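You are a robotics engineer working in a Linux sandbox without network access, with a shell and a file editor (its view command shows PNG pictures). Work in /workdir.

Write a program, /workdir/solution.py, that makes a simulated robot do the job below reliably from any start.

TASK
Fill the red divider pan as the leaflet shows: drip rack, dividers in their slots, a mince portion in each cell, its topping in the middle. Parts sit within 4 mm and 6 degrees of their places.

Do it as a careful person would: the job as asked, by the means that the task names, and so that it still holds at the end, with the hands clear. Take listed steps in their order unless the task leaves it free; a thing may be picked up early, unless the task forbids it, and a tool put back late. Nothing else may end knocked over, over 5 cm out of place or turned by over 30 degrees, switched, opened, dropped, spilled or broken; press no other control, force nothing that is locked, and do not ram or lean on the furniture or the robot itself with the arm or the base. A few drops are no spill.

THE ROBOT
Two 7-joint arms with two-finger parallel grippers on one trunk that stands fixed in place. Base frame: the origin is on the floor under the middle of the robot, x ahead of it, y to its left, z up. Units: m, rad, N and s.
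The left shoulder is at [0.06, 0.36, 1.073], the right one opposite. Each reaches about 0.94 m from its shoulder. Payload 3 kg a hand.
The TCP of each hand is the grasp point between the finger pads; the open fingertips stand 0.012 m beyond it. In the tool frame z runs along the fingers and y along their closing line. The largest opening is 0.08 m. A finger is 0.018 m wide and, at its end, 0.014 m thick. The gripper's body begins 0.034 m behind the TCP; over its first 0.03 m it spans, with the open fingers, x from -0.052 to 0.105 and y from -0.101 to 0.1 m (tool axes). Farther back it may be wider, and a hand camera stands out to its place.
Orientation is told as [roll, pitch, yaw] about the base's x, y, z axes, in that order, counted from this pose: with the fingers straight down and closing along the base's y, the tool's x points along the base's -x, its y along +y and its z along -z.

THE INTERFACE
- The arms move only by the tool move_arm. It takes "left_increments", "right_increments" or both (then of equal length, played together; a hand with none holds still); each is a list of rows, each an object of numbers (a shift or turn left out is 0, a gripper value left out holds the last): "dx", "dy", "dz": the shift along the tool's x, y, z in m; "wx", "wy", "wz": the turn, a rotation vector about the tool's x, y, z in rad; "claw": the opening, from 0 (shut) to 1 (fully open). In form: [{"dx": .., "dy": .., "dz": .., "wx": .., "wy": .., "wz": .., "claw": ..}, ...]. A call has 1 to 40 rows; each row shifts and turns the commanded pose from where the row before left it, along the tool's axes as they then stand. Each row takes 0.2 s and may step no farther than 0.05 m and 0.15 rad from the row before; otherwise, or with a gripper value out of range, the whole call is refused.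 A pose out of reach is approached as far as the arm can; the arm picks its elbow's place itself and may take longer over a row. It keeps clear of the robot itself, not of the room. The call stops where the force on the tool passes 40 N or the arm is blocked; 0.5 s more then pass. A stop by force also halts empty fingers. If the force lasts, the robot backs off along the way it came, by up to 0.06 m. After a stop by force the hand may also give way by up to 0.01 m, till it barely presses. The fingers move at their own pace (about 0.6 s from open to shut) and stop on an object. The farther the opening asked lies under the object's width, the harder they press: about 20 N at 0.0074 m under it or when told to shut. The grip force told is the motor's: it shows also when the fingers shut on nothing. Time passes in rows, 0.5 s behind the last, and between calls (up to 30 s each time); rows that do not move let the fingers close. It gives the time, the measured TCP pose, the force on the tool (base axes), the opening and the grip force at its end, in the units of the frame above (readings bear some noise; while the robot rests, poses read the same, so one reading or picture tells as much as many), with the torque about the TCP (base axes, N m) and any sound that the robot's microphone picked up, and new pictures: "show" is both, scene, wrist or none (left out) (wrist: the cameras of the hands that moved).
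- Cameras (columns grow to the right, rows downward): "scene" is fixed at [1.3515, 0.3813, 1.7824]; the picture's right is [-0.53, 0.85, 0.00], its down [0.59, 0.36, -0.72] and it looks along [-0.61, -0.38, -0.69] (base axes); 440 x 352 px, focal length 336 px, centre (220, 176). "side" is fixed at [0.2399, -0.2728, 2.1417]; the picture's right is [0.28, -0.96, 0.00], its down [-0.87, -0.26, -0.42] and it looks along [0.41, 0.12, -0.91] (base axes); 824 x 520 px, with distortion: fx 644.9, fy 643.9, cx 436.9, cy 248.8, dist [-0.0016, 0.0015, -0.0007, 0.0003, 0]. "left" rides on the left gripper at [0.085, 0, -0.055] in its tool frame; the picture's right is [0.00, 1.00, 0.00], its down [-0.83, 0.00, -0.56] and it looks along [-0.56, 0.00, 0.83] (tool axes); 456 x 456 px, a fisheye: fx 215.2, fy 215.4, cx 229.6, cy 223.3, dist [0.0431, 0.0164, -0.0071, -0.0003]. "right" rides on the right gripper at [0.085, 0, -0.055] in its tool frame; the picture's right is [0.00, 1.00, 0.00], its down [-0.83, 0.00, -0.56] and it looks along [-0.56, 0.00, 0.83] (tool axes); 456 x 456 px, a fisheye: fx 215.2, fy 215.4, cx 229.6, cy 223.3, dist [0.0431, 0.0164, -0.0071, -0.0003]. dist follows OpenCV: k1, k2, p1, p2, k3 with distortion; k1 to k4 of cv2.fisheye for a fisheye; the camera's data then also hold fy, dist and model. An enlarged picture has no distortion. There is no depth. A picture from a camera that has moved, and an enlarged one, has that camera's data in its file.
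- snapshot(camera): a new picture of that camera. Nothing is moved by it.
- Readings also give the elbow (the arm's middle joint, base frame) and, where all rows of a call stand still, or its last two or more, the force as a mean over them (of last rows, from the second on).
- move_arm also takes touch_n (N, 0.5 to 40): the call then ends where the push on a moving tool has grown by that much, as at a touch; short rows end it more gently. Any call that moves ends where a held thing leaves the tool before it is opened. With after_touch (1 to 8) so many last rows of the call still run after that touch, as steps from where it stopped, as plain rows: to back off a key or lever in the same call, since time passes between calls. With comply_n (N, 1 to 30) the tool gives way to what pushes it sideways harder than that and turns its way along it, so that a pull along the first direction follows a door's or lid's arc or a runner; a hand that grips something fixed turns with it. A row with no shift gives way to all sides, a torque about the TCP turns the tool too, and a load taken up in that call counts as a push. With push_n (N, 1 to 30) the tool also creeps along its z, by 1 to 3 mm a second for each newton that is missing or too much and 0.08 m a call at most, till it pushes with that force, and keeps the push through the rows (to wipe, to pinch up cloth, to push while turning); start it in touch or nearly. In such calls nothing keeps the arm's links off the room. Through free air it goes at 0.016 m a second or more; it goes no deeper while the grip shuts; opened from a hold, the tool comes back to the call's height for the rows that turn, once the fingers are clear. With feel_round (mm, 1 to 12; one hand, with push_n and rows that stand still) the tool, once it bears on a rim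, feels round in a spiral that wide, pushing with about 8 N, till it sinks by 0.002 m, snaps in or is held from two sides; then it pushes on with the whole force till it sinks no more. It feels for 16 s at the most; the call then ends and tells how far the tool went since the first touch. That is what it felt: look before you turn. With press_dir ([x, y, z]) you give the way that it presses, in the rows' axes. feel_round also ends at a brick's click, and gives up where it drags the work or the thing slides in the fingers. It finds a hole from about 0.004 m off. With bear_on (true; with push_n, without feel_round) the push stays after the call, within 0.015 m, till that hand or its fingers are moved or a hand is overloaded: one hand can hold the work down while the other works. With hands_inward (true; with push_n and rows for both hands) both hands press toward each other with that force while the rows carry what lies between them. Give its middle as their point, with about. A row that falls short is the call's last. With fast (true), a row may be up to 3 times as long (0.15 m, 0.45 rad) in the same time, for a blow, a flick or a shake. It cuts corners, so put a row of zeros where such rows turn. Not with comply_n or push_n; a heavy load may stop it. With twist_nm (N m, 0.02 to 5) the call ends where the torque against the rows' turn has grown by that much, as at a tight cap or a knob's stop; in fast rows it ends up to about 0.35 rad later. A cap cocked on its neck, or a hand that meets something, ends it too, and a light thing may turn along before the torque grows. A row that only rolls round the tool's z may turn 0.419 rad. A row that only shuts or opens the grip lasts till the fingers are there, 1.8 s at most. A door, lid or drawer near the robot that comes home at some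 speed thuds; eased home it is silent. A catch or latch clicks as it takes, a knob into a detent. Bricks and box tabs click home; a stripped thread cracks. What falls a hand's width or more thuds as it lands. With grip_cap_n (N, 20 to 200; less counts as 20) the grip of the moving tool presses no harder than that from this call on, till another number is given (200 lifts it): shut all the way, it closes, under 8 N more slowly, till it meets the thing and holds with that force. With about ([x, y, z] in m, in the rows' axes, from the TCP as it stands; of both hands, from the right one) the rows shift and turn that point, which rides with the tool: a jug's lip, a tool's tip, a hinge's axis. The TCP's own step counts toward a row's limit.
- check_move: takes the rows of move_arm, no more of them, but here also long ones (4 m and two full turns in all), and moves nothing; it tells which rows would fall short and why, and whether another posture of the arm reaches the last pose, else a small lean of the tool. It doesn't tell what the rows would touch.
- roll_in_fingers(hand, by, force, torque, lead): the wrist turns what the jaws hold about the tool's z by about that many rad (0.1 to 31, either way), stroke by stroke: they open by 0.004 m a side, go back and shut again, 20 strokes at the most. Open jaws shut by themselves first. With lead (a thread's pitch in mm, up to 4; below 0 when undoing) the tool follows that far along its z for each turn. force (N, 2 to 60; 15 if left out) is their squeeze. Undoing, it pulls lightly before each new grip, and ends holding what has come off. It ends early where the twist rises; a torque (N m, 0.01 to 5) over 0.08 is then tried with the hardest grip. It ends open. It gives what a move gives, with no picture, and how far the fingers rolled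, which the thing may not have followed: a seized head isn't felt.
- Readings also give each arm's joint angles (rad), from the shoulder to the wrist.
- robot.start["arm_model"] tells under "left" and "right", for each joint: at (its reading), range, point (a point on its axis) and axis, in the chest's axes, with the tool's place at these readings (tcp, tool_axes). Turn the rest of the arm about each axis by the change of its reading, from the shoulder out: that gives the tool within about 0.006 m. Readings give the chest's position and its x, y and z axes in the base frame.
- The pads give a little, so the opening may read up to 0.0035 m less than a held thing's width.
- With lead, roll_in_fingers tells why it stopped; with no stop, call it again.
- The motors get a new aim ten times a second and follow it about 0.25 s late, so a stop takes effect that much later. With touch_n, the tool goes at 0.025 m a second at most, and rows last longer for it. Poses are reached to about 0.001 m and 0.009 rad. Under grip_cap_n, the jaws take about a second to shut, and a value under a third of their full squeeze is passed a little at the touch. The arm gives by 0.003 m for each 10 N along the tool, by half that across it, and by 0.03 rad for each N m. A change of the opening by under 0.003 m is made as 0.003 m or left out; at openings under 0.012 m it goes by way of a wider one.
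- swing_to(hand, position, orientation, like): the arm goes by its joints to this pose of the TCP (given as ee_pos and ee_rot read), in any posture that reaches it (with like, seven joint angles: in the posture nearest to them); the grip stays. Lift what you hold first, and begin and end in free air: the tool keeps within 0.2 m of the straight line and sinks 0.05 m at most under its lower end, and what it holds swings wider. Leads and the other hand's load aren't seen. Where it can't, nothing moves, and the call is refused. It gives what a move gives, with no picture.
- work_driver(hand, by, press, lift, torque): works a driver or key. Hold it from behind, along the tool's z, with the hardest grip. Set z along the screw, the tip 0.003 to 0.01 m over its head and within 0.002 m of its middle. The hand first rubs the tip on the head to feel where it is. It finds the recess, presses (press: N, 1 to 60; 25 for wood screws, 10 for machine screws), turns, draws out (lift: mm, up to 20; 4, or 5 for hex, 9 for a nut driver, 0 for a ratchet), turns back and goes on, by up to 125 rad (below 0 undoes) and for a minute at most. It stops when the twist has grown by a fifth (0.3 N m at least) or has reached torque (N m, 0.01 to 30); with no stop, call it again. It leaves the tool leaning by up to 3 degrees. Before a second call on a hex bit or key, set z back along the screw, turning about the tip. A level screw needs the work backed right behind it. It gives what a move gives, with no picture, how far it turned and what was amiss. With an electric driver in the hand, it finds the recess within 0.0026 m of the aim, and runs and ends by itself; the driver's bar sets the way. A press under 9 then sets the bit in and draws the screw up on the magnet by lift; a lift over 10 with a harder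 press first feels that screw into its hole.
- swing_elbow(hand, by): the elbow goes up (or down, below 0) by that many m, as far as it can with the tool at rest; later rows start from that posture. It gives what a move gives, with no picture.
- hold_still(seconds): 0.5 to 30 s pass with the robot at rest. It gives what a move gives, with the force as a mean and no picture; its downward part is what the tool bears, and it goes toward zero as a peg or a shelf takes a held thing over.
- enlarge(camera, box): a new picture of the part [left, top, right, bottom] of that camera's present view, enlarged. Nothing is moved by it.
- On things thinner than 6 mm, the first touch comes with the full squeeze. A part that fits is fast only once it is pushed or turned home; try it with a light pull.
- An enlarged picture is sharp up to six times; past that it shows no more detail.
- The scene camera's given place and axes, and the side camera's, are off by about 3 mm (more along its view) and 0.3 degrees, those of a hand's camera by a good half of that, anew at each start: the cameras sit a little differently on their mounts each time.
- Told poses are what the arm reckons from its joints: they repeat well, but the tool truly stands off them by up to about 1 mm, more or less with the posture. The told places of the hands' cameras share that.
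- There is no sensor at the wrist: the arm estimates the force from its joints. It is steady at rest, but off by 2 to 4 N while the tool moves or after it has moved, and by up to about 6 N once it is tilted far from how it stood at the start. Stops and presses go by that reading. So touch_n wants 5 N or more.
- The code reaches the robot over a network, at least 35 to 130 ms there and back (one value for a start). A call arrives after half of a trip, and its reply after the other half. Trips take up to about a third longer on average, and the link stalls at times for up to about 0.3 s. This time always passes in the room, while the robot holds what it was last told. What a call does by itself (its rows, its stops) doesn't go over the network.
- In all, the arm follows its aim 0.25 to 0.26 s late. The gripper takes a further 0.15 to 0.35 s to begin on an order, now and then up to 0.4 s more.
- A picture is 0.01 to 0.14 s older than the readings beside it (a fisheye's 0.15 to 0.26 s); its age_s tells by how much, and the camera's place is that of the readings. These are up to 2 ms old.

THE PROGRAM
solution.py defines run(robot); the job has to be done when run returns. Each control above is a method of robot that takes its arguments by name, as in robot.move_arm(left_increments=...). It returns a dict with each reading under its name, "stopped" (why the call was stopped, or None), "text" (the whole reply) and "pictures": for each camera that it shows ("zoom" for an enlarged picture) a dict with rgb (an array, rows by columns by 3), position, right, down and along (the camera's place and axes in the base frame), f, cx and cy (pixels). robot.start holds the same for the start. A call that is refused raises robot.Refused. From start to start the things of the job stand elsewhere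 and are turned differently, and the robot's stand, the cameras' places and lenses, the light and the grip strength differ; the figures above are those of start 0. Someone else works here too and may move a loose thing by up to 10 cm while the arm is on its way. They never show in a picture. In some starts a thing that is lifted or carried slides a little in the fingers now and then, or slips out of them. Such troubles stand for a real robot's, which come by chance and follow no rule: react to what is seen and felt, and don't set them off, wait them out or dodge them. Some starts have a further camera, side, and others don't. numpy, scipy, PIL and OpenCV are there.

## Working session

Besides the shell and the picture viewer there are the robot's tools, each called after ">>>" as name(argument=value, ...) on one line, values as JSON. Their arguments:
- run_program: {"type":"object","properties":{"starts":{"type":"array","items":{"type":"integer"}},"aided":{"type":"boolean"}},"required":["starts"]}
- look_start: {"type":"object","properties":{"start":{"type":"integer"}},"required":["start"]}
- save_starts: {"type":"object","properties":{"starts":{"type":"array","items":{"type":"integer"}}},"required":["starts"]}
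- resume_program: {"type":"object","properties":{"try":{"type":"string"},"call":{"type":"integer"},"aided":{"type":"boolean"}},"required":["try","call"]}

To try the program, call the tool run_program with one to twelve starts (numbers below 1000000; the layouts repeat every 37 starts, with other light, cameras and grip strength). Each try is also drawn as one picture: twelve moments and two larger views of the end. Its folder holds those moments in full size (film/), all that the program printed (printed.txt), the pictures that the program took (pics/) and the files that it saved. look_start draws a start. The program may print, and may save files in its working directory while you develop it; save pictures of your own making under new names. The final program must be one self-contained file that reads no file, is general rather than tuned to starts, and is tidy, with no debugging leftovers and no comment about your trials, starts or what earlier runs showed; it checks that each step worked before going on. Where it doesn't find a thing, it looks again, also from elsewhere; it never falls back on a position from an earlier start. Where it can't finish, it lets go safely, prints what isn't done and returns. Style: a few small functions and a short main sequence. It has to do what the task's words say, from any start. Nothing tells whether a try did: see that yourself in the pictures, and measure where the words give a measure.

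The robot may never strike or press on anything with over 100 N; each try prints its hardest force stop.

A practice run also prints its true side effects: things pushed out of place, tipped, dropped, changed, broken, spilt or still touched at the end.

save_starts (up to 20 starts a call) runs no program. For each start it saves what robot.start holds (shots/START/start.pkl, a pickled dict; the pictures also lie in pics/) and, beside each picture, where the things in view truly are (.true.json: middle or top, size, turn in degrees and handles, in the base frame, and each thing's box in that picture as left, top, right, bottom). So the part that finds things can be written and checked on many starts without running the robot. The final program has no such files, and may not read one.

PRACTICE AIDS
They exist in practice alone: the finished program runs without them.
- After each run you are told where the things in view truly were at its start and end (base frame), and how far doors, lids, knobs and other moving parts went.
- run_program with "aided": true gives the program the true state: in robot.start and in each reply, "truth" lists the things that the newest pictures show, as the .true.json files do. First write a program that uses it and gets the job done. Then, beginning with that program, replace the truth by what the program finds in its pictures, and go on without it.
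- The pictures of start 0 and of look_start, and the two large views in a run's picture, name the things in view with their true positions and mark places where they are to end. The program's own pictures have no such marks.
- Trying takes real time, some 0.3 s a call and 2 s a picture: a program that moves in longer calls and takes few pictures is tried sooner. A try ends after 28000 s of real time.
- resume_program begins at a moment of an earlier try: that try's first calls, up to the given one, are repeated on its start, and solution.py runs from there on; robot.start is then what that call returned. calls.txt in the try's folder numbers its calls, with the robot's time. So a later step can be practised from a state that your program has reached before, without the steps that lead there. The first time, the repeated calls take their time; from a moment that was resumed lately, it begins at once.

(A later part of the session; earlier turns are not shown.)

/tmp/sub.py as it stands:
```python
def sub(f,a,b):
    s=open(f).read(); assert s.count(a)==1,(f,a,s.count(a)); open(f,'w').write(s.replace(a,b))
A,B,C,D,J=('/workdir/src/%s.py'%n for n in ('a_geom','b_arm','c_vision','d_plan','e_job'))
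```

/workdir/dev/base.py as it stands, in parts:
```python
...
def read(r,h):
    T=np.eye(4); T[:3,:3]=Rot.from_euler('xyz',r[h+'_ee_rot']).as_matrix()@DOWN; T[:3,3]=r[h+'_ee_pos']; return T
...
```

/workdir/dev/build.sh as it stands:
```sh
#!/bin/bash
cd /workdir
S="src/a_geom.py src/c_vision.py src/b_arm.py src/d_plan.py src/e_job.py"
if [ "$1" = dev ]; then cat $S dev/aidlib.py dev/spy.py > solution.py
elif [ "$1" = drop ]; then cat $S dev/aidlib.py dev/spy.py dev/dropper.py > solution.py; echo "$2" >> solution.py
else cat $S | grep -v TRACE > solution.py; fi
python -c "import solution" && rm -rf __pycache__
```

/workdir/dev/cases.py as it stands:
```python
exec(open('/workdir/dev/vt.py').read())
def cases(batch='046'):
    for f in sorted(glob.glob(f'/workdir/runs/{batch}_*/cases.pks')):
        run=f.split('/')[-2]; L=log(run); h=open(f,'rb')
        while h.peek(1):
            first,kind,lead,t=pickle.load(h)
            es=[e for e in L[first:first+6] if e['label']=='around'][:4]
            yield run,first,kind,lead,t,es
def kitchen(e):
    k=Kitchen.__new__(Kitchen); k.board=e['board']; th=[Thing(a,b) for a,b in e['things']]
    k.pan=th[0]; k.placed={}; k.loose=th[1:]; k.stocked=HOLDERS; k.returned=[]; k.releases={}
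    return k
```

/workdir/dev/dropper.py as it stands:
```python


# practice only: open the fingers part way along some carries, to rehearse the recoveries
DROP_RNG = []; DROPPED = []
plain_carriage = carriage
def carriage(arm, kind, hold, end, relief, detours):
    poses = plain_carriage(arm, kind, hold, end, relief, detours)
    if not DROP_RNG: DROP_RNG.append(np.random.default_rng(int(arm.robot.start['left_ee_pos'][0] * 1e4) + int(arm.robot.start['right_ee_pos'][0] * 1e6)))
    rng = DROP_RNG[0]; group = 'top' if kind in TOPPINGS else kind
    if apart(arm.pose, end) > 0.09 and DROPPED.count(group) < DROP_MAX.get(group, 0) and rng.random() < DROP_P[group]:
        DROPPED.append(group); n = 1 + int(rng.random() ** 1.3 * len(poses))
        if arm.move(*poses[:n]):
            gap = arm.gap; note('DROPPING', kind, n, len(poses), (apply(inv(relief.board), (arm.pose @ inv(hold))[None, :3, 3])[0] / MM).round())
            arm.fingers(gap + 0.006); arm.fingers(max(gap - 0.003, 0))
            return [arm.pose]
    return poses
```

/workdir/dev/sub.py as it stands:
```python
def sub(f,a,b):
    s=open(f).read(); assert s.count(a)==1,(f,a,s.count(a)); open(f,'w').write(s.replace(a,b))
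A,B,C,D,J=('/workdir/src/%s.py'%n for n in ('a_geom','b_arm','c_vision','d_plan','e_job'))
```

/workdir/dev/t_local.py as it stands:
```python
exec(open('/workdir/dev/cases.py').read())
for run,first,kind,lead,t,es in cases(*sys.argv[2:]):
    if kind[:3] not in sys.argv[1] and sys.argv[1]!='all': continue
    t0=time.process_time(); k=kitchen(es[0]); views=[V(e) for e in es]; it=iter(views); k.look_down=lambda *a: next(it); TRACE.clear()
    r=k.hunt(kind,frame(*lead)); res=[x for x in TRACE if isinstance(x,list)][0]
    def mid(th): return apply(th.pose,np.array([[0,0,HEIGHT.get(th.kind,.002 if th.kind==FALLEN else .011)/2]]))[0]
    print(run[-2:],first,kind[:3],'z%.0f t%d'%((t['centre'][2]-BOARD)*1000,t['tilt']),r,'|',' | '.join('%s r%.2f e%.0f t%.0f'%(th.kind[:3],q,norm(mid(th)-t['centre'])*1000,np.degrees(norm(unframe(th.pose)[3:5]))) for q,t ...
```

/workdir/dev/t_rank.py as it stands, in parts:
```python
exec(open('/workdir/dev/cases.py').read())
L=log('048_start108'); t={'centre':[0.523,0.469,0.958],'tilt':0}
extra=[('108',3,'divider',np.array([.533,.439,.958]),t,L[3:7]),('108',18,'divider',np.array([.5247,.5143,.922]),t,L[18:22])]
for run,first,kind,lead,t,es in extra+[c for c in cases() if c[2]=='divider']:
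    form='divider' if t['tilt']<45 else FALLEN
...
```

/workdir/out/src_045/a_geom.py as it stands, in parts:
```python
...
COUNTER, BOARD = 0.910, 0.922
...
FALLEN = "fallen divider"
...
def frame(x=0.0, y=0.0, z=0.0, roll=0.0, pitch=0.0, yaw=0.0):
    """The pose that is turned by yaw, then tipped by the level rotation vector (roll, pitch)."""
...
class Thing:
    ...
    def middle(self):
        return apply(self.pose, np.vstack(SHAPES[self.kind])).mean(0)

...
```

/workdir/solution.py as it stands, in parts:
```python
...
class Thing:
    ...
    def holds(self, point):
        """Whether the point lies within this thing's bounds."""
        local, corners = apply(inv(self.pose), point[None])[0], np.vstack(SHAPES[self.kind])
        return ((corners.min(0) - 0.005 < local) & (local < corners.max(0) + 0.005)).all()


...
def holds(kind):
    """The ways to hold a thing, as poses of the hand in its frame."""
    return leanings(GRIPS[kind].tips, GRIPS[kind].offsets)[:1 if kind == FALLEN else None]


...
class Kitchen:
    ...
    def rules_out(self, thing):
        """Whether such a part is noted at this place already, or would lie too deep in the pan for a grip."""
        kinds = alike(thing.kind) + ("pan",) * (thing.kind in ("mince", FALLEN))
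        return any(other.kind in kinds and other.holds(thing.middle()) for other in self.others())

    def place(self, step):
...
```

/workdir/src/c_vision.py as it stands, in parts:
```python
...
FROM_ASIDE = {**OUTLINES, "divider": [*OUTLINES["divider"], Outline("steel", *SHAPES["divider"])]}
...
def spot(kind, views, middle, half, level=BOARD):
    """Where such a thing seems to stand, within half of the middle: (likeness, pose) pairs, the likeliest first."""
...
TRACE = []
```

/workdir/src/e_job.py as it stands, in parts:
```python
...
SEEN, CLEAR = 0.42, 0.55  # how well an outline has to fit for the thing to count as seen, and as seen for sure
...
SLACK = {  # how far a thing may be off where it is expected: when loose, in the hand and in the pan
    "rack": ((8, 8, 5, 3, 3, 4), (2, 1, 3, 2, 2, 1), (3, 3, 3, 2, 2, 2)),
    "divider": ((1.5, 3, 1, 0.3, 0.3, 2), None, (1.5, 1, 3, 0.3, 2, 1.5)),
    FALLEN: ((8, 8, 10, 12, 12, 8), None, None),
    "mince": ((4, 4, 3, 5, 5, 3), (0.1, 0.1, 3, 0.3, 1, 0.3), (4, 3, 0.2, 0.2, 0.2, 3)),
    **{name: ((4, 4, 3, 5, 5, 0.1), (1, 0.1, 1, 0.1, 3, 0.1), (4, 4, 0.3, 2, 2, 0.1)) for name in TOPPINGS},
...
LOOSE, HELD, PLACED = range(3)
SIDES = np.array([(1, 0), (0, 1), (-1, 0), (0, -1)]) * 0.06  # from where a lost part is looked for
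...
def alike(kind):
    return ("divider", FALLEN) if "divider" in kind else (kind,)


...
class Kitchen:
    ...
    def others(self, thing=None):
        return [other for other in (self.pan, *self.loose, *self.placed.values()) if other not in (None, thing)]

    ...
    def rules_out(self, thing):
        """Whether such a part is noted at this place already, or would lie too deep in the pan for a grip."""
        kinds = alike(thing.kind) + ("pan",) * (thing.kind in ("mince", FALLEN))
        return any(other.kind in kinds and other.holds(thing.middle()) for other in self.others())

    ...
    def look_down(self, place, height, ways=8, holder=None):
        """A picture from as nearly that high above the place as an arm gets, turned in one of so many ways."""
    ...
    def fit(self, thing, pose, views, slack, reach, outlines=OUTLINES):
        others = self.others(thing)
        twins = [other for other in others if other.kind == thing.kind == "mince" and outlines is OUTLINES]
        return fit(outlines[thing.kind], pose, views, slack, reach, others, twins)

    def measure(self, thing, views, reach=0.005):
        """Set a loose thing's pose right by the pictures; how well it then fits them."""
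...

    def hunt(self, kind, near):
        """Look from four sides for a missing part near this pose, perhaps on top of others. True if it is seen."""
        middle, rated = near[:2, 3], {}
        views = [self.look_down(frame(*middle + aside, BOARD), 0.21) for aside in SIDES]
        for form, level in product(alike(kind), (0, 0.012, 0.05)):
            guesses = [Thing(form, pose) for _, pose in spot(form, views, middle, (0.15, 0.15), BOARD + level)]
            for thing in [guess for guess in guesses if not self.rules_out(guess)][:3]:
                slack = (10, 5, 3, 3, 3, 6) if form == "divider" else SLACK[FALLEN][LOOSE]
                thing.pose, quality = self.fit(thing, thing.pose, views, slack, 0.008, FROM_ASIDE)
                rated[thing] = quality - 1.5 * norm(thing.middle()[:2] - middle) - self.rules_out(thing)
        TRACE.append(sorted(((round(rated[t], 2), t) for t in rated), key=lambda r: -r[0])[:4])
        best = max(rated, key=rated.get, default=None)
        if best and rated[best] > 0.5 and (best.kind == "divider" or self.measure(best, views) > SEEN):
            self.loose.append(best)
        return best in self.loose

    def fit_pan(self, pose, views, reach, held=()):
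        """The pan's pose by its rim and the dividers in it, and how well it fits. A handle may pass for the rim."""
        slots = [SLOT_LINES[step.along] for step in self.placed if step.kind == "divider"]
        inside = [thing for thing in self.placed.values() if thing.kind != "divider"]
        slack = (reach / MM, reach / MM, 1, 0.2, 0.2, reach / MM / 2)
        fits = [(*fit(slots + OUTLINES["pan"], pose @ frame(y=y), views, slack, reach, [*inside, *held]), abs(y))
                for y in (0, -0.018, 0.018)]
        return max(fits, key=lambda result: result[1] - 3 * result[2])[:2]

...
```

```bash
cd /workdir; cat > /tmp/e.py <<'E'
exec(open('dev/sub.py').read())
s=open(J).read()
a=s.index('    def hunt(self, kind, near):'); b=s.index('    def fit_pan(')
s=s[:a]+'''    def hunt(self, kind, near):
        """Look from four sides for a missing part near this pose, perhaps on top of others. True if it is seen."""
        def doubt(thing):
            return 1.5 * norm(thing.middle()[:2] - near[:2, 3]) + self.rules_out(thing)

        views, rated = [self.look_down(frame(*near[:2, 3] + aside, BOARD), 0.21) for aside in SIDES], {}
        for form, level in product(alike(kind), BOARD + np.array([0, 0.012, 0.05])):
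            slack = (10, 5, 3, 3, 3, 6) if form == "divider" else SLACK[FALLEN][LOOSE]
            spots = spot(form, views, near[:2, 3], (0.15, 0.15), level)
            guesses = {Thing(form, pose): likeness for likeness, pose in spots}
            for thing in sorted(guesses, key=lambda guess: doubt(guess) - guesses[guess])[:3]:
                thing.pose, quality = self.fit(thing, thing.pose, views, slack, 0.008, FROM_ASIDE)
                rated[thing] = quality - doubt(thing)
        TRACE.append(sorted(((round(float(rated[t]), 2), t) for t in rated), key=lambda r: -r[0])[:4])
        best = max(rated, key=rated.get, default=None)
        if best and rated[best] > 0.45 and (best.kind == "divider" or self.measure(best, views) > SEEN):
            self.loose.append(best)
        return best in self.loose

'''+s[b:]
open(J,'w').write(s)
s=open('dev/t_local.py').read().replace("for run,first,kind,lead,t,es in cases(*sys.argv[2:]):","""L=log('048_start108'); t={'centre':[0.523,0.469,0.958],'tilt':0}
extra=[('108',3,'divider',np.array([.533,.439,.958]),t,L[3:7]),('108',18,'divider',np.array([.5247,.5143,.922]),t,L[18:22])]
for run,first,kind,lead,t,es in extra+list(cases(*sys.argv[2:])):""").replace('res[:4]','res[:3]')
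open('dev/t_local.py','w').write(s)
E
python /tmp/e.py; python dev/t_local.py all
```

```text
08 3 div z36 t0 True | div r0.57 e2 t2 | div r0.57 e1 t1 | fal r0.18 e139 t24 14s
08 18 div z36 t0 True | div r0.54 e1 t1 | div r0.53 e1 t1 | div r0.29 e25 t19 10s
60 10 div z13 t90 True | fal r0.90 e2 t2 | fal r0.90 e2 t2 | fal r0.90 e2 t2 10s
60 15 div z36 t0 True | div r0.66 e1 t1 | div r0.65 e1 t1 | div r0.65 e1 t1 11s
60 20 div z1 t90 True | fal r0.89 e1 t0 | fal r0.89 e2 t1 | fal r0.89 e1 t1 11s
60 25 min z21 t0 True | min r0.85 e0 t1 | min r0.85 e0 t0 | min r0.85 e0 t1 3s
60 30 min z36 t90 False | min r0.10 e128 t6 | min r0.08 e114 t10 | min r0.04 e85 t25 2s
60 35 min z21 t0 True | min r0.83 e2 t0 | min r0.82 e2 t1 | min r0.82 e2 t1 3s
61 10 div z9 t98 True | fal r0.90 e1 t10 | fal r0.90 e1 t10 | fal r0.90 e1 t10 10s
61 15 div z-1 t107 False | fal r0.24 e140 t43 | fal r0.22 e125 t21 | div r0.06 e197 t6 9s
61 20 div z24 t0 True | div r0.68 e1 t1 | div r0.67 e1 t1 | div r0.42 e45 t9 10s
61 25 min z21 t0 True | min r0.76 e2 t4 | min r0.76 e2 t0 | min r0.67 e4 t10 3s
61 30 min z63 t0 True | min r0.73 e1 t1 | min r0.50 e11 t3 | min r0.39 e30 t15 2s
61 35 min z21 t0 True | min r0.84 e2 t2 | min r0.84 e2 t0 | min r0.84 e2 t2 3s
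62 15 div z22 t69 True | fal r0.92 e2 t22 | fal r0.91 e2 t21 | fal r0.91 e2 t21 10s
62 20 div z-5 t70 True | fal r0.77 e71 t7 | fal r0.76 e69 t7 | div r0.63 e54 t17 11s
62 25 div z7 t103 True | fal r0.86 e1 t15 | fal r0.86 e1 t15 | fal r0.86 e1 t15 10s
62 30 min z23 t90 True | min r0.62 e3 t1 | min r0.62 e3 t9 | min r0.62 e3 t10 3s
62 35 min z21 t0 True | min r0.88 e1 t0 | min r0.87 e1 t1 | min r0.87 e1 t1 3s
62 40 min z21 t0 True | min r0.78 e0 t1 | min r0.77 e0 t2 | min r0.77 e0 t2 3s
63 10 div z1 t90 True | fal r0.90 e1 t1 | fal r0.90 e1 t1 | fal r0.90 e1 t0 10s
63 15 div z13 t90 True | fal r0.82 e1 t0 | fal r0.82 e1 t0 | fal r0.82 e1 t0 10s
63 20 div z4 t90 True | fal r0.72 e38 t0 | fal r0.33 e63 t1 | div r0.24 e163 t1 10s
63 25 min z23 t90 True | min r0.67 e4 t8 | min r0.67 e4 t1 | min r0.37 e26 t17 2s
63 30 min z21 t0 True | min r0.76 e2 t0 | min r0.75 e2 t1 | min r0.71 e1 t9 2s
64 10 div z13 t90 True | fal r0.90 e0 t2 | fal r0.90 e0 t2 | fal r0.89 e0 t2 10s
64 15 div z-2 t111 True | fal r0.49 e2 t18 | div r0.40 e38 t3 | div r0.26 e102 t3 10s
64 20 div z36 t0 True | div r0.75 e1 t1 | div r0.75 e1 t1 | div r0.52 e59 t7 9s
65 10 div z36 t0 True | div r0.81 e2 t2 | div r0.80 e1 t4 | div r0.56 e38 t5 10s
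65 15 div z36 t0 True | div r0.72 e1 t1 | div r0.71 e1 t1 | div r0.37 e37 t10 10s
65 20 div z-921 t90 True | fal r0.47 e1073 t2 | fal r0.47 e1073 t2 | fal r0.16 e1198 t36 11s
65 25 min z21 t0 True | min r0.88 e2 t0 | min r0.88 e2 t2 | min r0.87 e2 t1 3s
65 30 min z21 t0 True | min r0.83 e2 t0 | min r0.82 e2 t2 | min r0.82 e2 t1 3s
65 35 min z21 t0 True | min r0.82 e3 t0 | min r0.80 e3 t2 | min r0.41 e31 t3 3s
66 10 div z-1 t98 False | div r0.28 e152 t0 | fal r0.17 e261 t41 | fal r0.15 e94 t4 11s
66 15 div z36 t0 True | div r0.59 e2 t1 | div r0.59 e2 t1 | div r0.43 e14 t18 12s
66 20 div z1 t90 True | fal r0.92 e1 t1 | fal r0.92 e1 t0 | fal r0.91 e1 t1 11s
66 25 min z21 t0 False | min r0.32 e56 t24 | min r0.24 e50 t13 | min r0.07 e44 t16 2s
67 10 div z9 t105 True | fal r0.91 e1 t15 | fal r0.90 e1 t15 | fal r0.90 e1 t15 11s
67 15 div z17 t81 True | fal r0.71 e1 t11 | fal r0.71 e1 t11 | fal r0.30 e160 t24 11s
67 20 div z7 t75 True | fal r0.75 e1 t15 | fal r0.75 e1 t15 | fal r0.75 e1 t15 11s
67 25 min z63 t0 True | min r0.56 e1 t1 | min r0.26 e31 t2 | min r0.09 e75 t12 3s
67 30 min z21 t0 True | min r0.80 e1 t0 | min r0.79 e1 t2 | min r0.79 e1 t2 3s
```

```bash
cd /workdir; cat > /tmp/e.py <<'E'
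exec(open('dev/sub.py').read())
sub(J,'''        """Whether such a part is noted at this place already, or would lie too deep in the pan for a grip."""
        kinds = alike(thing.kind) + ("pan",) * (thing.kind in ("mince", FALLEN))
        return any(other.kind in kinds and other.holds(thing.middle()) for other in self.others())
''','''        """Whether another part is noted at this one's place, or it would lie too deep in the pan for a grip."""
        hollow = ("rack",) if thing.kind in ("mince", FALLEN) else ("rack", "pan")
        point = thing.middle() + (0, 0, 0.004)
        return any(other.holds(point) for other in self.others() if other.kind not in hollow)
''')
E
python /tmp/e.py; python dev/t_local.py min | cut -c1-70; dev/build.sh; awk 'length>120' solution.py; wc -l solution.py; python -m pyflakes solution.py 2>&1 | head; diff out/solution_045.py solution.py
```

```text
60 25 min z21 t0 True | min r0.85 e0 t1 | min r0.85 e0 t0 | min r0.85 
60 30 min z36 t90 False | min r0.10 e128 t6 | min r0.08 e114 t10 | min
60 35 min z21 t0 True | min r0.83 e2 t0 | min r0.82 e2 t1 | min r0.82 
61 25 min z21 t0 True | min r0.76 e2 t4 | min r0.76 e2 t0 | min r0.67 
61 30 min z63 t0 True | min r0.73 e1 t1 | min r0.50 e11 t3 | min r0.39
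61 35 min z21 t0 True | min r0.84 e2 t2 | min r0.84 e2 t0 | min r0.84 
62 30 min z23 t90 True | min r0.62 e3 t1 | min r0.62 e3 t9 | min r0.62
62 35 min z21 t0 True | min r0.88 e1 t0 | min r0.87 e1 t1 | min r0.87 
62 40 min z21 t0 True | min r0.78 e0 t1 | min r0.77 e0 t2 | min r0.77 
63 25 min z23 t90 True | min r0.67 e4 t8 | min r0.67 e4 t1 | min r0.37
63 30 min z21 t0 True | min r0.76 e2 t0 | min r0.75 e2 t1 | min r0.71 
65 25 min z21 t0 True | min r0.88 e2 t0 | min r0.88 e2 t2 | min r0.87 
65 30 min z21 t0 True | min r0.83 e2 t0 | min r0.82 e2 t2 | min r0.82 
65 35 min z21 t0 True | min r0.82 e3 t0 | min r0.80 e3 t2 | min r0.41 
66 25 min z21 t0 False | min r0.32 e56 t24 | min r0.24 e50 t13 | min r
67 25 min z63 t0 True | min r0.56 e1 t1 | min r0.26 e31 t2 | min r0.09
67 30 min z21 t0 True | min r0.80 e1 t0 | min r0.79 e1 t2 | min r0.79 
1272 solution.py
python3.13: No module named pyflakes
347c347
< def spot(kind, views, middle, half):
---
> def spot(kind, views, middle, half, level=BOARD):
356c356
<         height = BOARD + min(outline.parts[0][:, 2].max(), 0.03 if kind == "mince" else 1)
---
>         height = level + min(outline.parts[0][:, 2].max(), 0.03 if kind == "mince" else 1)
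368c368
<     found = [(best[i, j], frame(xs[i], ys[j], BOARD, yaw=yaws[likeness[:, i, j].argmax()])) for i, j in peaks]
---
>     found = [(best[i, j], frame(xs[i], ys[j], level, yaw=yaws[likeness[:, i, j].argmax()])) for i, j in peaks]
794a795
> SIDES = np.array([(1, 0), (0, 1), (-1, 0), (0, -1)]) * 0.06  # from where a lost part is looked for
815c816
<         self.returned = []  # a part that had to be taken back
---
>         self.handled = []  # the part that was reached for last
831a833,838
>     def rules_out(self, thing):
>         """Whether another part is noted at this one's place, or it would lie too deep in the pan for a grip."""
>         hollow = ("rack",) if thing.kind in ("mince", FALLEN) else ("rack", "pan")
>         point = thing.middle() + (0, 0, 0.004)
>         return any(other.holds(point) for other in self.others() if other.kind not in hollow)
> 
891c898
<         """Add to the loose things those of this kind that are missing and show in the pictures."""
---
>         """The missing parts of this kind that show in the pictures."""
893c900
<         for likeness, pose in spot(kind, views, self.board[:2, 3], BOARD_HALF + 0.13)[:2 * count + 4]:
---
>         for likeness, pose in spot(kind, views, self.board[:2, 3], BOARD_HALF + 0.13)[:2 * count + 4] if count else ():
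903c910
<         self.loose += found[:count]
---
>         return found[:count]
905,923c912,928
<     def hunt(self, views):
<         """Look from both sides at what seems likeliest to be a missing divider, be it lying or standing."""
<         guesses = [(likeness, Thing(kind, pose)) for kind in alike("divider")
<                    for likeness, pose in spot(kind, views, self.board[:2, 3], BOARD_HALF + 0.08)[:16]]
<         guesses, self.returned = guesses + [(1, thing) for thing in self.returned if thing.kind == "divider"], []
<         rated = {thing: likeness * self.measure(thing, nearest(views, thing.pose), 0.008) for likeness, thing in guesses
<                  if not any(other.holds(thing.middle() + (0, 0, 0.008)) for other in self.others())}
<         for thing in sorted(rated, key=rated.get, reverse=True)[:2]:
<             x, y, *_, yaw = unframe(thing.pose)
<             foot = frame(x, y, BOARD, yaw=yaw)
<             sides = [self.look_down(foot @ frame(y=aside), 0.19) for aside in (-0.07, 0.07)]
<             if thing.kind == FALLEN:
<                 quality = self.measure(thing, sides)
<             else:
<                 fits = [self.fit(thing, foot @ frame(along, z=height), sides, (10, 5, 3, 3, 3, 4), 0.005, FROM_ASIDE)
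<                         for along in (-0.012, 0, 0.012) for height in (0, 0.012)]
<                 thing.pose, quality = max(fits, key=lambda result: result[1])
<             if quality > 0.5:
<                 return self.loose.append(thing)
---
>     def hunt(self, kind, near):
>         """Look from four sides for a missing part near this pose, perhaps on top of others. True if it is seen."""
>         def doubt(thing):
>             return 1.5 * norm(thing.middle()[:2] - near[:2, 3]) + self.rules_out(thing)
> 
>         views, rated = [self.look_down(frame(*near[:2, 3] + aside, BOARD), 0.21) for aside in SIDES], {}
>         for form, level in product(alike(kind), BOARD + np.array([0, 0.012, 0.05])):
>             slack = (10, 5, 3, 3, 3, 6) if form == "divider" else SLACK[FALLEN][LOOSE]
>             spots = spot(form, views, near[:2, 3], (0.15, 0.15), level)
>             guesses = {Thing(form, pose): likeness for likeness, pose in spots}
>             for thing in sorted(guesses, key=lambda guess: doubt(guess) - guesses[guess])[:3]:
>                 thing.pose, quality = self.fit(thing, thing.pose, views, slack, 0.008, FROM_ASIDE)
>                 rated[thing] = quality - doubt(thing)
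>         best = max(rated, key=rated.get, default=None)
>         if best and rated[best] > 0.45 and (best.kind == "divider" or self.measure(best, views) > SEEN):
>             self.loose.append(best)
>         return best in self.loose
980,983c985,988
<             if self.missing(kind):
<                 self.search(kind, views)
<         if self.missing("divider"):
<             self.hunt(views)
---
>             self.loose += self.search(kind, views)
>         for thing in self.handled + self.search(FALLEN, views) + [Thing("divider", self.board @ frame(*HOLDERS[1]))]:
>             if self.missing(thing.kind):
>                 self.hunt(thing.kind, frame(aside, aside) @ thing.pose)
1037,1042c1042
<         views = [self.look_down(motion @ frame(*thing.pose[:3, 3]), 0.24)]
<         if thing.kind == FALLEN:
<             self.hunt(views)
<         else:
<             self.search(thing.kind, views)
<         return not self.missing(thing.kind)
---
>         return self.hunt(thing.kind, motion @ thing.pose)
1112c1112,1113
<                 self.set_down(holder, stopovers(FALLEN, self.relief(thing))[0])
---
>                 thing.pose = stopovers(FALLEN, self.relief(thing))[0]
>                 self.set_down(holder, thing.pose)
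1152c1153
<         held = arm.has(kind)
---
>         held, thing.pose = arm.has(kind), arm.pose @ inv(hold)
1158d1158
<             self.returned = [Thing(kind, origin)]
1195a1196
>         self.handled = [thing]
1206c1207
<         return step in self.placed
---
>         return step in self.placed or self.hunt(thing.kind, thing.pose)
```

```bash
cd /workdir; dev/build.sh drop "DROP_MAX = dict(rack=1, divider=1, mince=1, top=1); DROP_P = dict(rack=.12, divider=.25, mince=.2, top=.35)"; tail -3 solution.py
```

```text
            return [arm.pose]
    return poses
DROP_MAX = dict(rack=1, divider=1, mince=1, top=1); DROP_P = dict(rack=.12, divider=.25, mince=.2, top=.35)
```

>>> run_program(starts=[119,120,121,122,123,124,125,126,127,128], aided=true)

```text
start 119: the program ran to its end; ended at 1013 s after 412 calls; force stops 0; side effects: none; picture: runs/050_start119/film.png
truly, at the start (base frame, m): red divider pan middle [0.79, 0.085, 0.953], turned -90.0 degrees; drip rack middle [0.822, 0.393, 0.964], turned 93.0 degrees; pan divider middle [0.723, 0.415, 0.946], turned -90.0 degrees; pan divider middle [0.723, 0.28, 0.946], turned -90.0 degrees; pan divider middle [0.68, 0.35, 0.946], turned -90.0 degrees; mince portion middle [0.672, -0.133, 0.943], turned 61.0 degrees; onion slice middle [0.659, -0.235, 0.927], turned 28.0 degrees; mince portion middle [0.815, -0.178, 0.943], turned -93.0 degrees; green pepper ring middle [0.65, 0.081, 0.925], turned 130.0 degrees; mince portion middle [0.815, -0.254, 0.943], turned -89.0 degrees; boiled egg slice middle [0.68, -0.335, 0.927], turned -114.0 degrees; mince portion middle [0.815, -0.33, 0.943], turned -91.0 degrees; orange pepper ring middle [0.643, 0.006, 0.923], turned -19.0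 degrees; trivet middle [0.725, -0.53, 0.919], turned -85.0 degrees; long yellow board middle [0.765, 0.06, 0.922], turned -90.0 degrees
truly, at the end (base frame, m): red divider pan middle [0.792, 0.085, 0.953], turned -91.0 degrees; drip rack middle [0.791, 0.086, 0.968], turned -90.0 degrees; pan divider middle [0.793, 0.085, 0.959], turned -1.0 degrees; pan divider middle [0.794, 0.14, 0.959], turned -1.0 degrees; pan divider middle [0.793, 0.031, 0.959], turned 179.0 degrees; mince portion middle [0.793, 0.166, 0.956], turned 90.0 degrees; onion slice middle [0.794, 0.167, 0.982], turned 118.0 degrees; mince portion middle [0.792, 0.111, 0.956], turned -90.0 degrees; green pepper ring middle [0.792, 0.113, 0.982], turned -121.0 degrees; mince portion middle [0.791, 0.057, 0.956], turned -91.0 degrees; boiled egg slice middle [0.793, 0.058, 0.982], turned 39.0 degrees; mince portion middle [0.791, 0.004, 0.956], turned -90.0 degrees; orange pepper ring middle [0.79, 0.005, 0.982], turned 114.0 degrees
truly, parts that move: top drawer slides from 0 (shut) to 475 (open) mm: 0 at the start, 0 to 0 on the way, 0 at the end; right base cupboard door turns from 0 (shut) to 108 (open) degrees: 0 at the start, 0 to 0 on the way, 0 at the end

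start 120: the program ran to its end; ended at 693 s after 326 calls; force stops 0; side effects: none; picture: runs/050_start120/film.png
truly, at the start (base frame, m): red divider pan middle [0.72, 0.202, 0.953], turned 2.0 degrees; drip rack middle [0.765, 0.46, 0.964], turned -90.0 degrees; pan divider middle [0.673, 0.515, 0.946], turned -90.0 degrees; pan divider middle [0.673, 0.38, 0.946], turned -90.0 degrees; pan divider middle [0.63, 0.45, 0.946], turned -90.0 degrees; mince portion middle [0.82, 0.036, 0.943], turned -11.0 degrees; onion slice middle [0.606, -0.127, 0.927], turned 134.0 degrees; mince portion middle [0.765, -0.078, 0.943], turned -93.0 degrees; green pepper ring middle [0.625, 0.042, 0.927], turned -72.0 degrees; mince portion middle [0.745, -0.158, 0.943], turned -95.0 degrees; boiled egg slice middle [0.673, -0.272, 0.923], turned -43.0 degrees; mince portion middle [0.765, -0.23, 0.943], turned -91.0 degrees; orange pepper ring middle [0.595, -0.044, 0.923], turned -90.0 degrees; trivet middle [0.675, -0.43, 0.919], turned -85.0 degrees; long yellow board middle [0.715, 0.16, 0.922], turned -90.0 degrees
truly, at the end (base frame, m): red divider pan middle [0.721, 0.192, 0.953], turned 2.0 degrees; drip rack middle [0.722, 0.192, 0.968], turned -178.0 degrees; pan divider middle [0.667, 0.191, 0.959], turned -88.0 degrees; pan divider middle [0.776, 0.196, 0.959], turned -87.0 degrees; pan divider middle [0.722, 0.193, 0.959], turned -88.0 degrees; mince portion middle [0.694, 0.191, 0.956], turned 4.0 degrees; onion slice middle [0.805, 0.196, 0.982], turned -132.0 degrees; mince portion middle [0.803, 0.196, 0.956], turned -178.0 degrees; green pepper ring middle [0.749, 0.194, 0.982], turned 42.0 degrees; mince portion middle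 [0.749, 0.193, 0.956], turned 3.0 degrees; boiled egg slice middle [0.694, 0.192, 0.982], turned 44.0 degrees; mince portion middle [0.639, 0.189, 0.956], turned 1.0 degrees; orange pepper ring middle [0.639, 0.189, 0.982], turned -74.0 degrees; trivet middle [0.675, -0.43, 0.919], turned -85.0 degrees
truly, parts that move: top drawer slides from 0 (shut) to 475 (open) mm: 0 at the start, 0 to 0 on the way, 0 at the end

start 121: the program ran to its end; ended at 902 s after 386 calls; force stops 0; side effects: none; picture: runs/050_start121/film.png
truly, at the start (base frame, m): red divider pan middle [0.74, 0.035, 0.953], turned -90.0 degrees; drip rack middle [0.765, 0.31, 0.964], turned -90.0 degrees; pan divider middle [0.673, 0.365, 0.946], turned -90.0 degrees; pan divider middle [0.673, 0.23, 0.946], turned -90.0 degrees; pan divider middle [0.63, 0.3, 0.946], turned -90.0 degrees; mince portion middle [0.765, -0.152, 0.943], turned -88.0 degrees; onion slice middle [0.636, -0.07, 0.927], turned -51.0 degrees; mince portion middle [0.765, -0.228, 0.943], turned -93.0 degrees; green pepper ring middle [0.668, -0.153, 0.927], turned -168.0 degrees; mince portion middle [0.777, -0.315, 0.943], turned -94.0 degrees; boiled egg slice middle [0.59, -0.323, 0.922], turned -96.0 degrees; mince portion middle [0.765, -0.38, 0.943], turned -91.0 degrees; orange pepper ring middle [0.619, -0.4, 0.927], turned 67.0 degrees; long yellow board middle [0.715, 0.01, 0.922], turned -90.0 degrees; trivet middle [0.675, -0.58, 0.919], turned -85.0 degrees
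truly, at the end (base frame, m): red divider pan middle [0.738, 0.033, 0.953], turned -90.0 degrees; drip rack middle [0.737, 0.031, 0.968], turned 90.0 degrees; pan divider middle [0.74, -0.022, 0.959], turned 0.0 degrees; pan divider middle [0.739, 0.087, 0.959], turned 0.0 degrees; pan divider middle [0.739, 0.032, 0.959], turned 0.0 degrees; mince portion middle [0.739, 0.061, 0.956], turned -90.0 degrees; onion slice middle [0.737, 0.113, 0.982], turned 23.0 degrees; mince portion middle [0.737, 0.113, 0.956], turned -90.0 degrees; green pepper ring middle [0.741, 0.061, 0.982], turned -107.0 degrees; mince portion middle [0.737, 0.006, 0.956], turned -90.0 degrees; boiled egg slice middle [0.738, 0.005, 0.982], turned -102.0 degrees; mince portion middle [0.738, -0.049, 0.956], turned -90.0 degrees; orange pepper ring middle [0.739, -0.049, 0.982], turned -143.0 degrees; trivet middle [0.675, -0.58, 0.919], turned -85.0 degrees
truly, parts that move: top drawer slides from 0 (shut) to 475 (open) mm: 0 at the start, 0 to 0 on the way, 0 at the end

start 122: the program ran to its end; ended at 1404 s after 508 calls; force stops 0; side effects: none; picture: runs/050_start122/film.png
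truly, at the start (base frame, m): red divider pan middle [0.74, 0.035, 0.953], turned -90.0 degrees; drip rack middle [0.765, 0.31, 0.964], turned -90.0 degrees; pan divider middle [0.673, 0.365, 0.946], turned -90.0 degrees; pan divider middle [0.673, 0.23, 0.946], turned -90.0 degrees; pan divider middle [0.63, 0.3, 0.946], turned -90.0 degrees; mince portion middle [0.62, -0.13, 0.943], turned 45.0 degrees; onion slice middle [0.606, -0.302, 0.927], turned 84.0 degrees; mince portion middle [0.765, -0.228, 0.943], turned -93.0 degrees; green pepper ring middle [0.596, -0.038, 0.924], turned 135.0 degrees; mince portion middle [0.765, -0.304, 0.943], turned -89.0 degrees; boiled egg slice middle [0.616, -0.387, 0.927], turned 38.0 degrees; mince portion middle [0.765, -0.38, 0.943], turned -91.0 degrees; orange pepper ring middle [0.59, -0.222, 0.922], turned -132.0 degrees; long yellow board middle [0.715, 0.01, 0.922], turned -90.0 degrees; trivet middle [0.675, -0.58, 0.919], turned -85.0 degrees; bamboo lid middle [0.968, 0.353, 1.014], turned -85.0 degrees
truly, at the end (base frame, m): red divider pan middle [0.735, 0.036, 0.953], turned -91.0 degrees; drip rack middle [0.735, 0.036, 0.968], turned 89.0 degrees; pan divider middle [0.736, -0.018, 0.959], turned -1.0 degrees; pan divider middle [0.737, 0.091, 0.959], turned -1.0 degrees; pan divider middle [0.736, 0.036, 0.959], turned -1.0 degrees; mince portion middle [0.736, 0.119, 0.956], turned 88.0 degrees; onion slice middle [0.736, 0.119, 0.982], turned -143.0 degrees; mince portion middle [0.736, 0.063, 0.958], turned 87.0 degrees; green pepper ring middle [0.735, 0.063, 0.987], turned 47.0 degrees; mince portion middle [0.735, 0.009, 0.956], turned -91.0 degrees; boiled egg slice middle [0.698, 0.008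, 0.986], turned 174.0 degrees; mince portion middle [0.734, -0.045, 0.956], turned -91.0 degrees; orange pepper ring middle [0.59, -0.222, 0.922], turned -132.0 degrees; trivet middle [0.675, -0.58, 0.919], turned -85.0 degrees
truly, parts that move: right base cupboard door turns from 0 (shut) to 108 (open) degrees: 0 at the start, 0 to 0 on the way, 0 at the end; top drawer slides from 0 (shut) to 475 (open) mm: 0 at the start, 0 to 0 on the way, 0 at the end
Not done: the egg at -28 mm along the pan isn't at its place
Not done: the orange pepper at -82 mm along the pan isn't at its place

start 123: the program ran to its end; ended at 1183 s after 378 calls; force stops 0; side effects: none; picture: runs/050_start123/film.png
truly, at the start (base frame, m): red divider pan middle [0.64, 0.085, 0.953], turned -90.0 degrees; drip rack middle [0.693, 0.412, 0.961], turned 72.0 degrees; pan divider middle [0.573, 0.415, 0.946], turned -90.0 degrees; pan divider middle [0.573, 0.28, 0.946], turned -90.0 degrees; pan divider middle [0.53, 0.35, 0.946], turned -90.0 degrees; mince portion middle [0.665, -0.102, 0.943], turned -88.0 degrees; onion slice middle [0.507, 0.046, 0.927], turned 42.0 degrees; mince portion middle [0.665, -0.178, 0.943], turned -93.0 degrees; green pepper ring middle [0.567, -0.128, 0.927], turned -156.0 degrees; mince portion middle [0.717, -0.267, 0.943], turned 148.0 degrees; boiled egg slice middle [0.5, -0.324, 0.925], turned 36.0 degrees; mince portion middle [0.611, -0.326, 0.943], turned -94.0 degrees; orange pepper ring middle [0.542, -0.199, 0.927], turned 168.0 degrees; long yellow board middle [0.615, 0.06, 0.922], turned -90.0 degrees; bamboo lid middle [0.868, 0.402, 1.014], turned -85.0 degrees; white pot middle [0.864, 0.403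, 0.955], turned -90.0 degrees
truly, at the end (base frame, m): red divider pan middle [0.64, 0.085, 0.953], turned -90.0 degrees; drip rack middle [0.641, 0.085, 0.968], turned 90.0 degrees; pan divider middle [0.573, 0.415, 0.946], turned -90.0 degrees; pan divider middle [0.495, 0.162, 0.92], turned -90.0 degrees; pan divider middle [0.53, 0.35, 0.946], turned -90.0 degrees; mince portion middle [0.665, -0.102, 0.943], turned -88.0 degrees; onion slice middle [0.507, 0.046, 0.927], turned 42.0 degrees; mince portion middle [0.665, -0.178, 0.943], turned -93.0 degrees; green pepper ring middle [0.567, -0.128, 0.927], turned -156.0 degrees; mince portion middle [0.717, -0.267, 0.943], turned 148.0 degrees; boiled egg slice middle [0.5, -0.324, 0.925], turned 36.0 degrees; mince portion middle [0.611, -0.326, 0.943], turned -94.0 degrees; orange pepper ring middle [0.542, -0.199, 0.927], turned 168.0 degrees; trivet middle [0.575, -0.53, 0.919], turned -85.0 degrees
Not done: the divider at +54 mm along the pan isn't at its place
Not done: the divider at +0 mm along the pan isn't at its place
Not done: the divider at -54 mm along the pan isn't at its place
Not done: the mince at +82 mm along the pan isn't at its place
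Not done: the mince at +28 mm along the pan isn't at its place
Not done: the mince at -28 mm along the pan isn't at its place
Not done: the mince at -82 mm along the pan isn't at its place
Not done: the onion at +82 mm along the pan isn't at its place
Not done: the green pepper at +28 mm along the pan isn't at its place
Not done: the egg at -28 mm along the pan isn't at its place
Not done: the orange pepper at -82 mm along the pan isn't at its place

start 124: the program ran to its end; ended at 801 s after 391 calls; force stops 0; side effects: none; picture: runs/050_start124/film.png
truly, at the start (base frame, m): red divider pan middle [0.78, 0.246, 0.953], turned -90.0 degrees; drip rack middle [0.806, 0.521, 0.964], turned -90.0 degrees; pan divider middle [0.714, 0.576, 0.946], turned -90.0 degrees; pan divider middle [0.713, 0.441, 0.946], turned -90.0 degrees; pan divider middle [0.671, 0.512, 0.946], turned -90.0 degrees; mince portion middle [0.804, 0.059, 0.943], turned -88.0 degrees; onion slice middle [0.693, -0.008, 0.927], turned 166.0 degrees; mince portion middle [0.803, -0.017, 0.943], turned -93.0 degrees; green pepper ring middle [0.66, 0.176, 0.927], turned 24.0 degrees; mince portion middle [0.803, -0.093, 0.943], turned -89.0 degrees; boiled egg slice middle [0.694, -0.151, 0.927], turned -180.0 degrees; mince portion middle [0.803, -0.169, 0.943], turned -91.0 degrees; orange pepper ring middle [0.691, 0.286, 0.927], turned -179.0 degrees; long yellow board middle [0.754, 0.221, 0.922], turned -90.0 degrees
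truly, at the end (base frame, m): red divider pan middle [0.777, 0.248, 0.953], turned -90.0 degrees; drip rack middle [0.777, 0.248, 0.968], turned -90.0 degrees; pan divider middle [0.777, 0.194, 0.959], turned 0.0 degrees; pan divider middle [0.778, 0.302, 0.959], turned 0.0 degrees; pan divider middle [0.778, 0.248, 0.959], turned 0.0 degrees; mince portion middle [0.777, 0.167, 0.956], turned -89.0 degrees; onion slice middle [0.776, 0.33, 0.982], turned 153.0 degrees; mince portion middle [0.775, 0.329, 0.956], turned -90.0 degrees; green pepper ring middle [0.775, 0.276, 0.982], turned -51.0 degrees; mince portion middle [0.774, 0.275, 0.956], turned -89.0 degrees; boiled egg slice middle [0.775, 0.221, 0.982], turned 136.0 degrees; mince portion middle [0.776, 0.221, 0.956], turned -91.0 degrees; orange pepper ring middle [0.776, 0.165, 0.982], turned 33.0 degrees

start 125: the program ran to its end; ended at 848 s after 347 calls; force stops 0; side effects: none; picture: runs/050_start125/film.png
truly, at the start (base frame, m): red divider pan middle [0.815, 0.11, 0.953], turned -91.0 degrees; drip rack middle [0.836, 0.42, 0.961], turned -85.0 degrees; pan divider middle [0.723, 0.415, 0.946], turned -90.0 degrees; pan divider middle [0.723, 0.28, 0.946], turned -90.0 degrees; pan divider middle [0.68, 0.35, 0.946], turned -90.0 degrees; mince portion middle [0.661, 0.064, 0.943], turned -161.0 degrees; onion slice middle [0.668, -0.243, 0.927], turned 86.0 degrees; mince portion middle [0.838, -0.097, 0.943], turned 82.0 degrees; green pepper ring middle [0.747, -0.102, 0.927], turned 111.0 degrees; mince portion middle [0.815, -0.254, 0.943], turned -89.0 degrees; boiled egg slice middle [0.725, -0.251, 0.927], turned 177.0 degrees; mince portion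 middle [0.815, -0.33, 0.943], turned -91.0 degrees; orange pepper ring middle [0.672, -0.028, 0.927], turned -107.0 degrees; long yellow board middle [0.765, 0.06, 0.922], turned -90.0 degrees; trivet middle [0.725, -0.53, 0.919], turned -85.0 degrees
truly, at the end (base frame, m): red divider pan middle [0.818, 0.115, 0.953], turned -95.0 degrees; drip rack middle [0.819, 0.117, 0.968], turned -96.0 degrees; pan divider middle [0.814, 0.061, 0.959], turned 175.0 degrees; pan divider middle [0.824, 0.169, 0.959], turned -5.0 degrees; pan divider middle [0.819, 0.115, 0.959], turned -6.0 degrees; mince portion middle [0.828, 0.196, 0.956], turned -95.0 degrees; onion slice middle [0.826, 0.196, 0.982], turned -153.0 degrees; mince portion middle [0.811, 0.035, 0.956], turned 85.0 degrees; green pepper ring middle [0.819, 0.143, 0.982], turned 3.0 degrees; mince portion middle [0.821, 0.142, 0.956], turned 84.0 degrees; boiled egg slice middle [0.815, 0.087, 0.982], turned -39.0 degrees; mince portion middle [0.816, 0.088, 0.956], turned -96.0 degrees; orange pepper ring middle [0.811, 0.034, 0.982], turned 98.0 degrees

start 126: the program ran to its end; ended at 872 s after 400 calls; force stops 0; side effects: none; picture: runs/050_start126/film.png
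truly, at the start (base frame, m): red divider pan middle [0.773, 0.186, 0.953], turned 5.0 degrees; drip rack middle [0.815, 0.51, 0.964], turned -90.0 degrees; pan divider middle [0.723, 0.565, 0.946], turned -90.0 degrees; pan divider middle [0.723, 0.43, 0.946], turned -90.0 degrees; pan divider middle [0.68, 0.5, 0.946], turned -90.0 degrees; mince portion middle [0.815, 0.048, 0.943], turned -88.0 degrees; onion slice middle [0.705, -0.104, 0.927], turned -90.0 degrees; mince portion middle [0.815, -0.028, 0.943], turned -93.0 degrees; green pepper ring middle [0.705, 0.048, 0.927], turned -90.0 degrees; mince portion middle [0.815, -0.104, 0.943], turned -89.0 degrees; boiled egg slice middle [0.68, -0.214, 0.926], turned 81.0 degrees; mince portion middle [0.815, -0.18, 0.943], turned -91.0 degrees; orange pepper ring middle [0.641, -0.1, 0.922], turned -56.0 degrees; trivet middle [0.725, -0.38, 0.919], turned -85.0 degrees; long yellow board middle [0.765, 0.21, 0.922], turned -90.0 degrees
truly, at the end (base frame, m): red divider pan middle [0.773, 0.188, 0.953], turned 4.0 degrees; drip rack middle [0.773, 0.187, 0.968], turned -176.0 degrees; pan divider middle [0.773, 0.188, 0.959], turned -85.0 degrees; pan divider middle [0.719, 0.184, 0.959], turned -86.0 degrees; pan divider middle [0.827, 0.191, 0.959], turned -86.0 degrees; mince portion middle [0.855, 0.195, 0.956], turned -175.0 degrees; onion slice middle [0.855, 0.194, 0.982], turned -101.0 degrees; mince portion middle [0.689, 0.183, 0.958], turned -99.0 degrees; green pepper ring middle [0.801, 0.19, 0.982], turned -174.0 degrees; mince portion middle [0.799, 0.19, 0.956], turned -177.0 degrees; boiled egg slice middle [0.745, 0.186, 0.982], turned -136.0 degrees; mince portion middle [0.745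, 0.185, 0.956], turned 5.0 degrees; orange pepper ring middle [0.691, 0.183, 0.987], turned -68.0 degrees

start 127: the program ran to its end; ended at 939 s after 430 calls; force stops 0; side effects: none; picture: runs/050_start127/film.png
truly, at the start (base frame, m): red divider pan middle [0.586, 0.023, 0.953], turned 9.0 degrees; drip rack middle [0.615, 0.36, 0.964], turned -90.0 degrees; pan divider middle [0.523, 0.415, 0.946], turned -90.0 degrees; pan divider middle [0.523, 0.28, 0.946], turned -90.0 degrees; pan divider middle [0.48, 0.35, 0.946], turned -90.0 degrees; mince portion middle [0.519, -0.105, 0.943], turned -75.0 degrees; onion slice middle [0.441, -0.251, 0.922], turned 67.0 degrees; mince portion middle [0.615, -0.178, 0.943], turned -93.0 degrees; green pepper ring middle [0.49, 0.14, 0.927], turned 179.0 degrees; mince portion middle [0.615, -0.254, 0.943], turned -89.0 degrees; boiled egg slice middle [0.479, -0.349, 0.927], turned -96.0 degrees; mince portion middle [0.615, -0.33, 0.943], turned -91.0 degrees; orange pepper ring middle [0.505, -0.178, 0.927], turned -90.0 degrees; trivet middle [0.525, -0.53, 0.919], turned -85.0 degrees; meatloaf leaflet middle [0.815, -0.538, 1.043], turned -94.0 degrees; long yellow board middle [0.565, 0.06, 0.922], turned -90.0 degrees
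truly, at the end (base frame, m): red divider pan middle [0.59, 0.018, 0.953], turned 9.0 degrees; drip rack middle [0.591, 0.018, 0.968], turned -171.0 degrees; pan divider middle [0.59, 0.019, 0.959], turned -81.0 degrees; pan divider middle [0.644, 0.028, 0.959], turned -81.0 degrees; pan divider middle [0.536, 0.009, 0.959], turned -81.0 degrees; mince portion middle [0.507, 0.006, 0.956], turned 9.0 degrees; onion slice middle [0.671, 0.032, 0.982], turned -124.0 degrees; mince portion middle [0.671, 0.032, 0.956], turned 8.0 degrees; green pepper ring middle [0.617, 0.023, 0.982], turned -94.0 degrees; mince portion middle [0.617, 0.024, 0.956], turned 9.0 degrees; boiled egg slice middle [0.563, 0.015, 0.982], turned -28.0 degrees; mince portion middle [0.563, 0.015, 0.956], turned 9.0 degrees; orange pepper ring middle [0.508, 0.006, 0.982], turned -141.0 degrees; trivet middle [0.525, -0.53, 0.919], turned -85.0 degrees
truly, parts that move: top drawer slides from 0 (shut) to 475 (open) mm: 0 at the start, 0 to 0 on the way, 0 at the end

start 128: the program ran to its end; ended at 1098 s after 444 calls; force stops 0; side effects: none; picture: runs/050_start128/film.png
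truly, at the start (base frame, m): red divider pan middle [0.79, 0.135, 0.953], turned -90.0 degrees; drip rack middle [0.815, 0.41, 0.964], turned -90.0 degrees; pan divider middle [0.723, 0.465, 0.946], turned -90.0 degrees; pan divider middle [0.723, 0.33, 0.946], turned -90.0 degrees; pan divider middle [0.68, 0.4, 0.946], turned -90.0 degrees; mince portion middle [0.668, 0.117, 0.943], turned 106.0 degrees; onion slice middle [0.735, -0.195, 0.927], turned 58.0 degrees; mince portion middle [0.841, -0.068, 0.943], turned 14.0 degrees; green pepper ring middle [0.651, 0.24, 0.926], turned 145.0 degrees; mince portion middle [0.886, -0.195, 0.942], turned 3.0 degrees; boiled egg slice middle [0.69, -0.263, 0.927], turned -87.0 degrees; mince portion middle [0.815, -0.28, 0.943], turned -91.0 degrees; orange pepper ring middle [0.682, -0.127, 0.927], turned -157.0 degrees; trivet middle [0.725, -0.48, 0.919], turned -85.0 degrees
truly, at the end (base frame, m): red divider pan middle [0.787, 0.135, 0.953], turned -90.0 degrees; drip rack middle [0.786, 0.135, 0.968], turned 90.0 degrees; pan divider middle [0.787, 0.081, 0.959], turned 0.0 degrees; pan divider middle [0.788, 0.19, 0.959], turned -1.0 degrees; pan divider middle [0.787, 0.135, 0.959], turned 0.0 degrees; mince portion middle [0.785, 0.217, 0.956], turned 90.0 degrees; onion slice middle [0.786, 0.217, 0.982], turned 98.0 degrees; mince portion middle [0.785, 0.108, 0.956], turned -89.0 degrees; green pepper ring middle [0.787, 0.163, 0.982], turned 61.0 degrees; mince portion middle [0.786, 0.054, 0.956], turned -90.0 degrees; boiled egg slice middle [0.785, 0.108, 0.982], turned -134.0 degrees; mince portion middle [0.787, 0.163, 0.956], turned -90.0 degrees; orange pepper ring middle [0.785, 0.053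, 0.982], turned 171.0 degrees
truly, parts that move: top drawer slides from 0 (shut) to 475 (open) mm: 0 at the start, 0 to 0 on the way, 0 at the end
```

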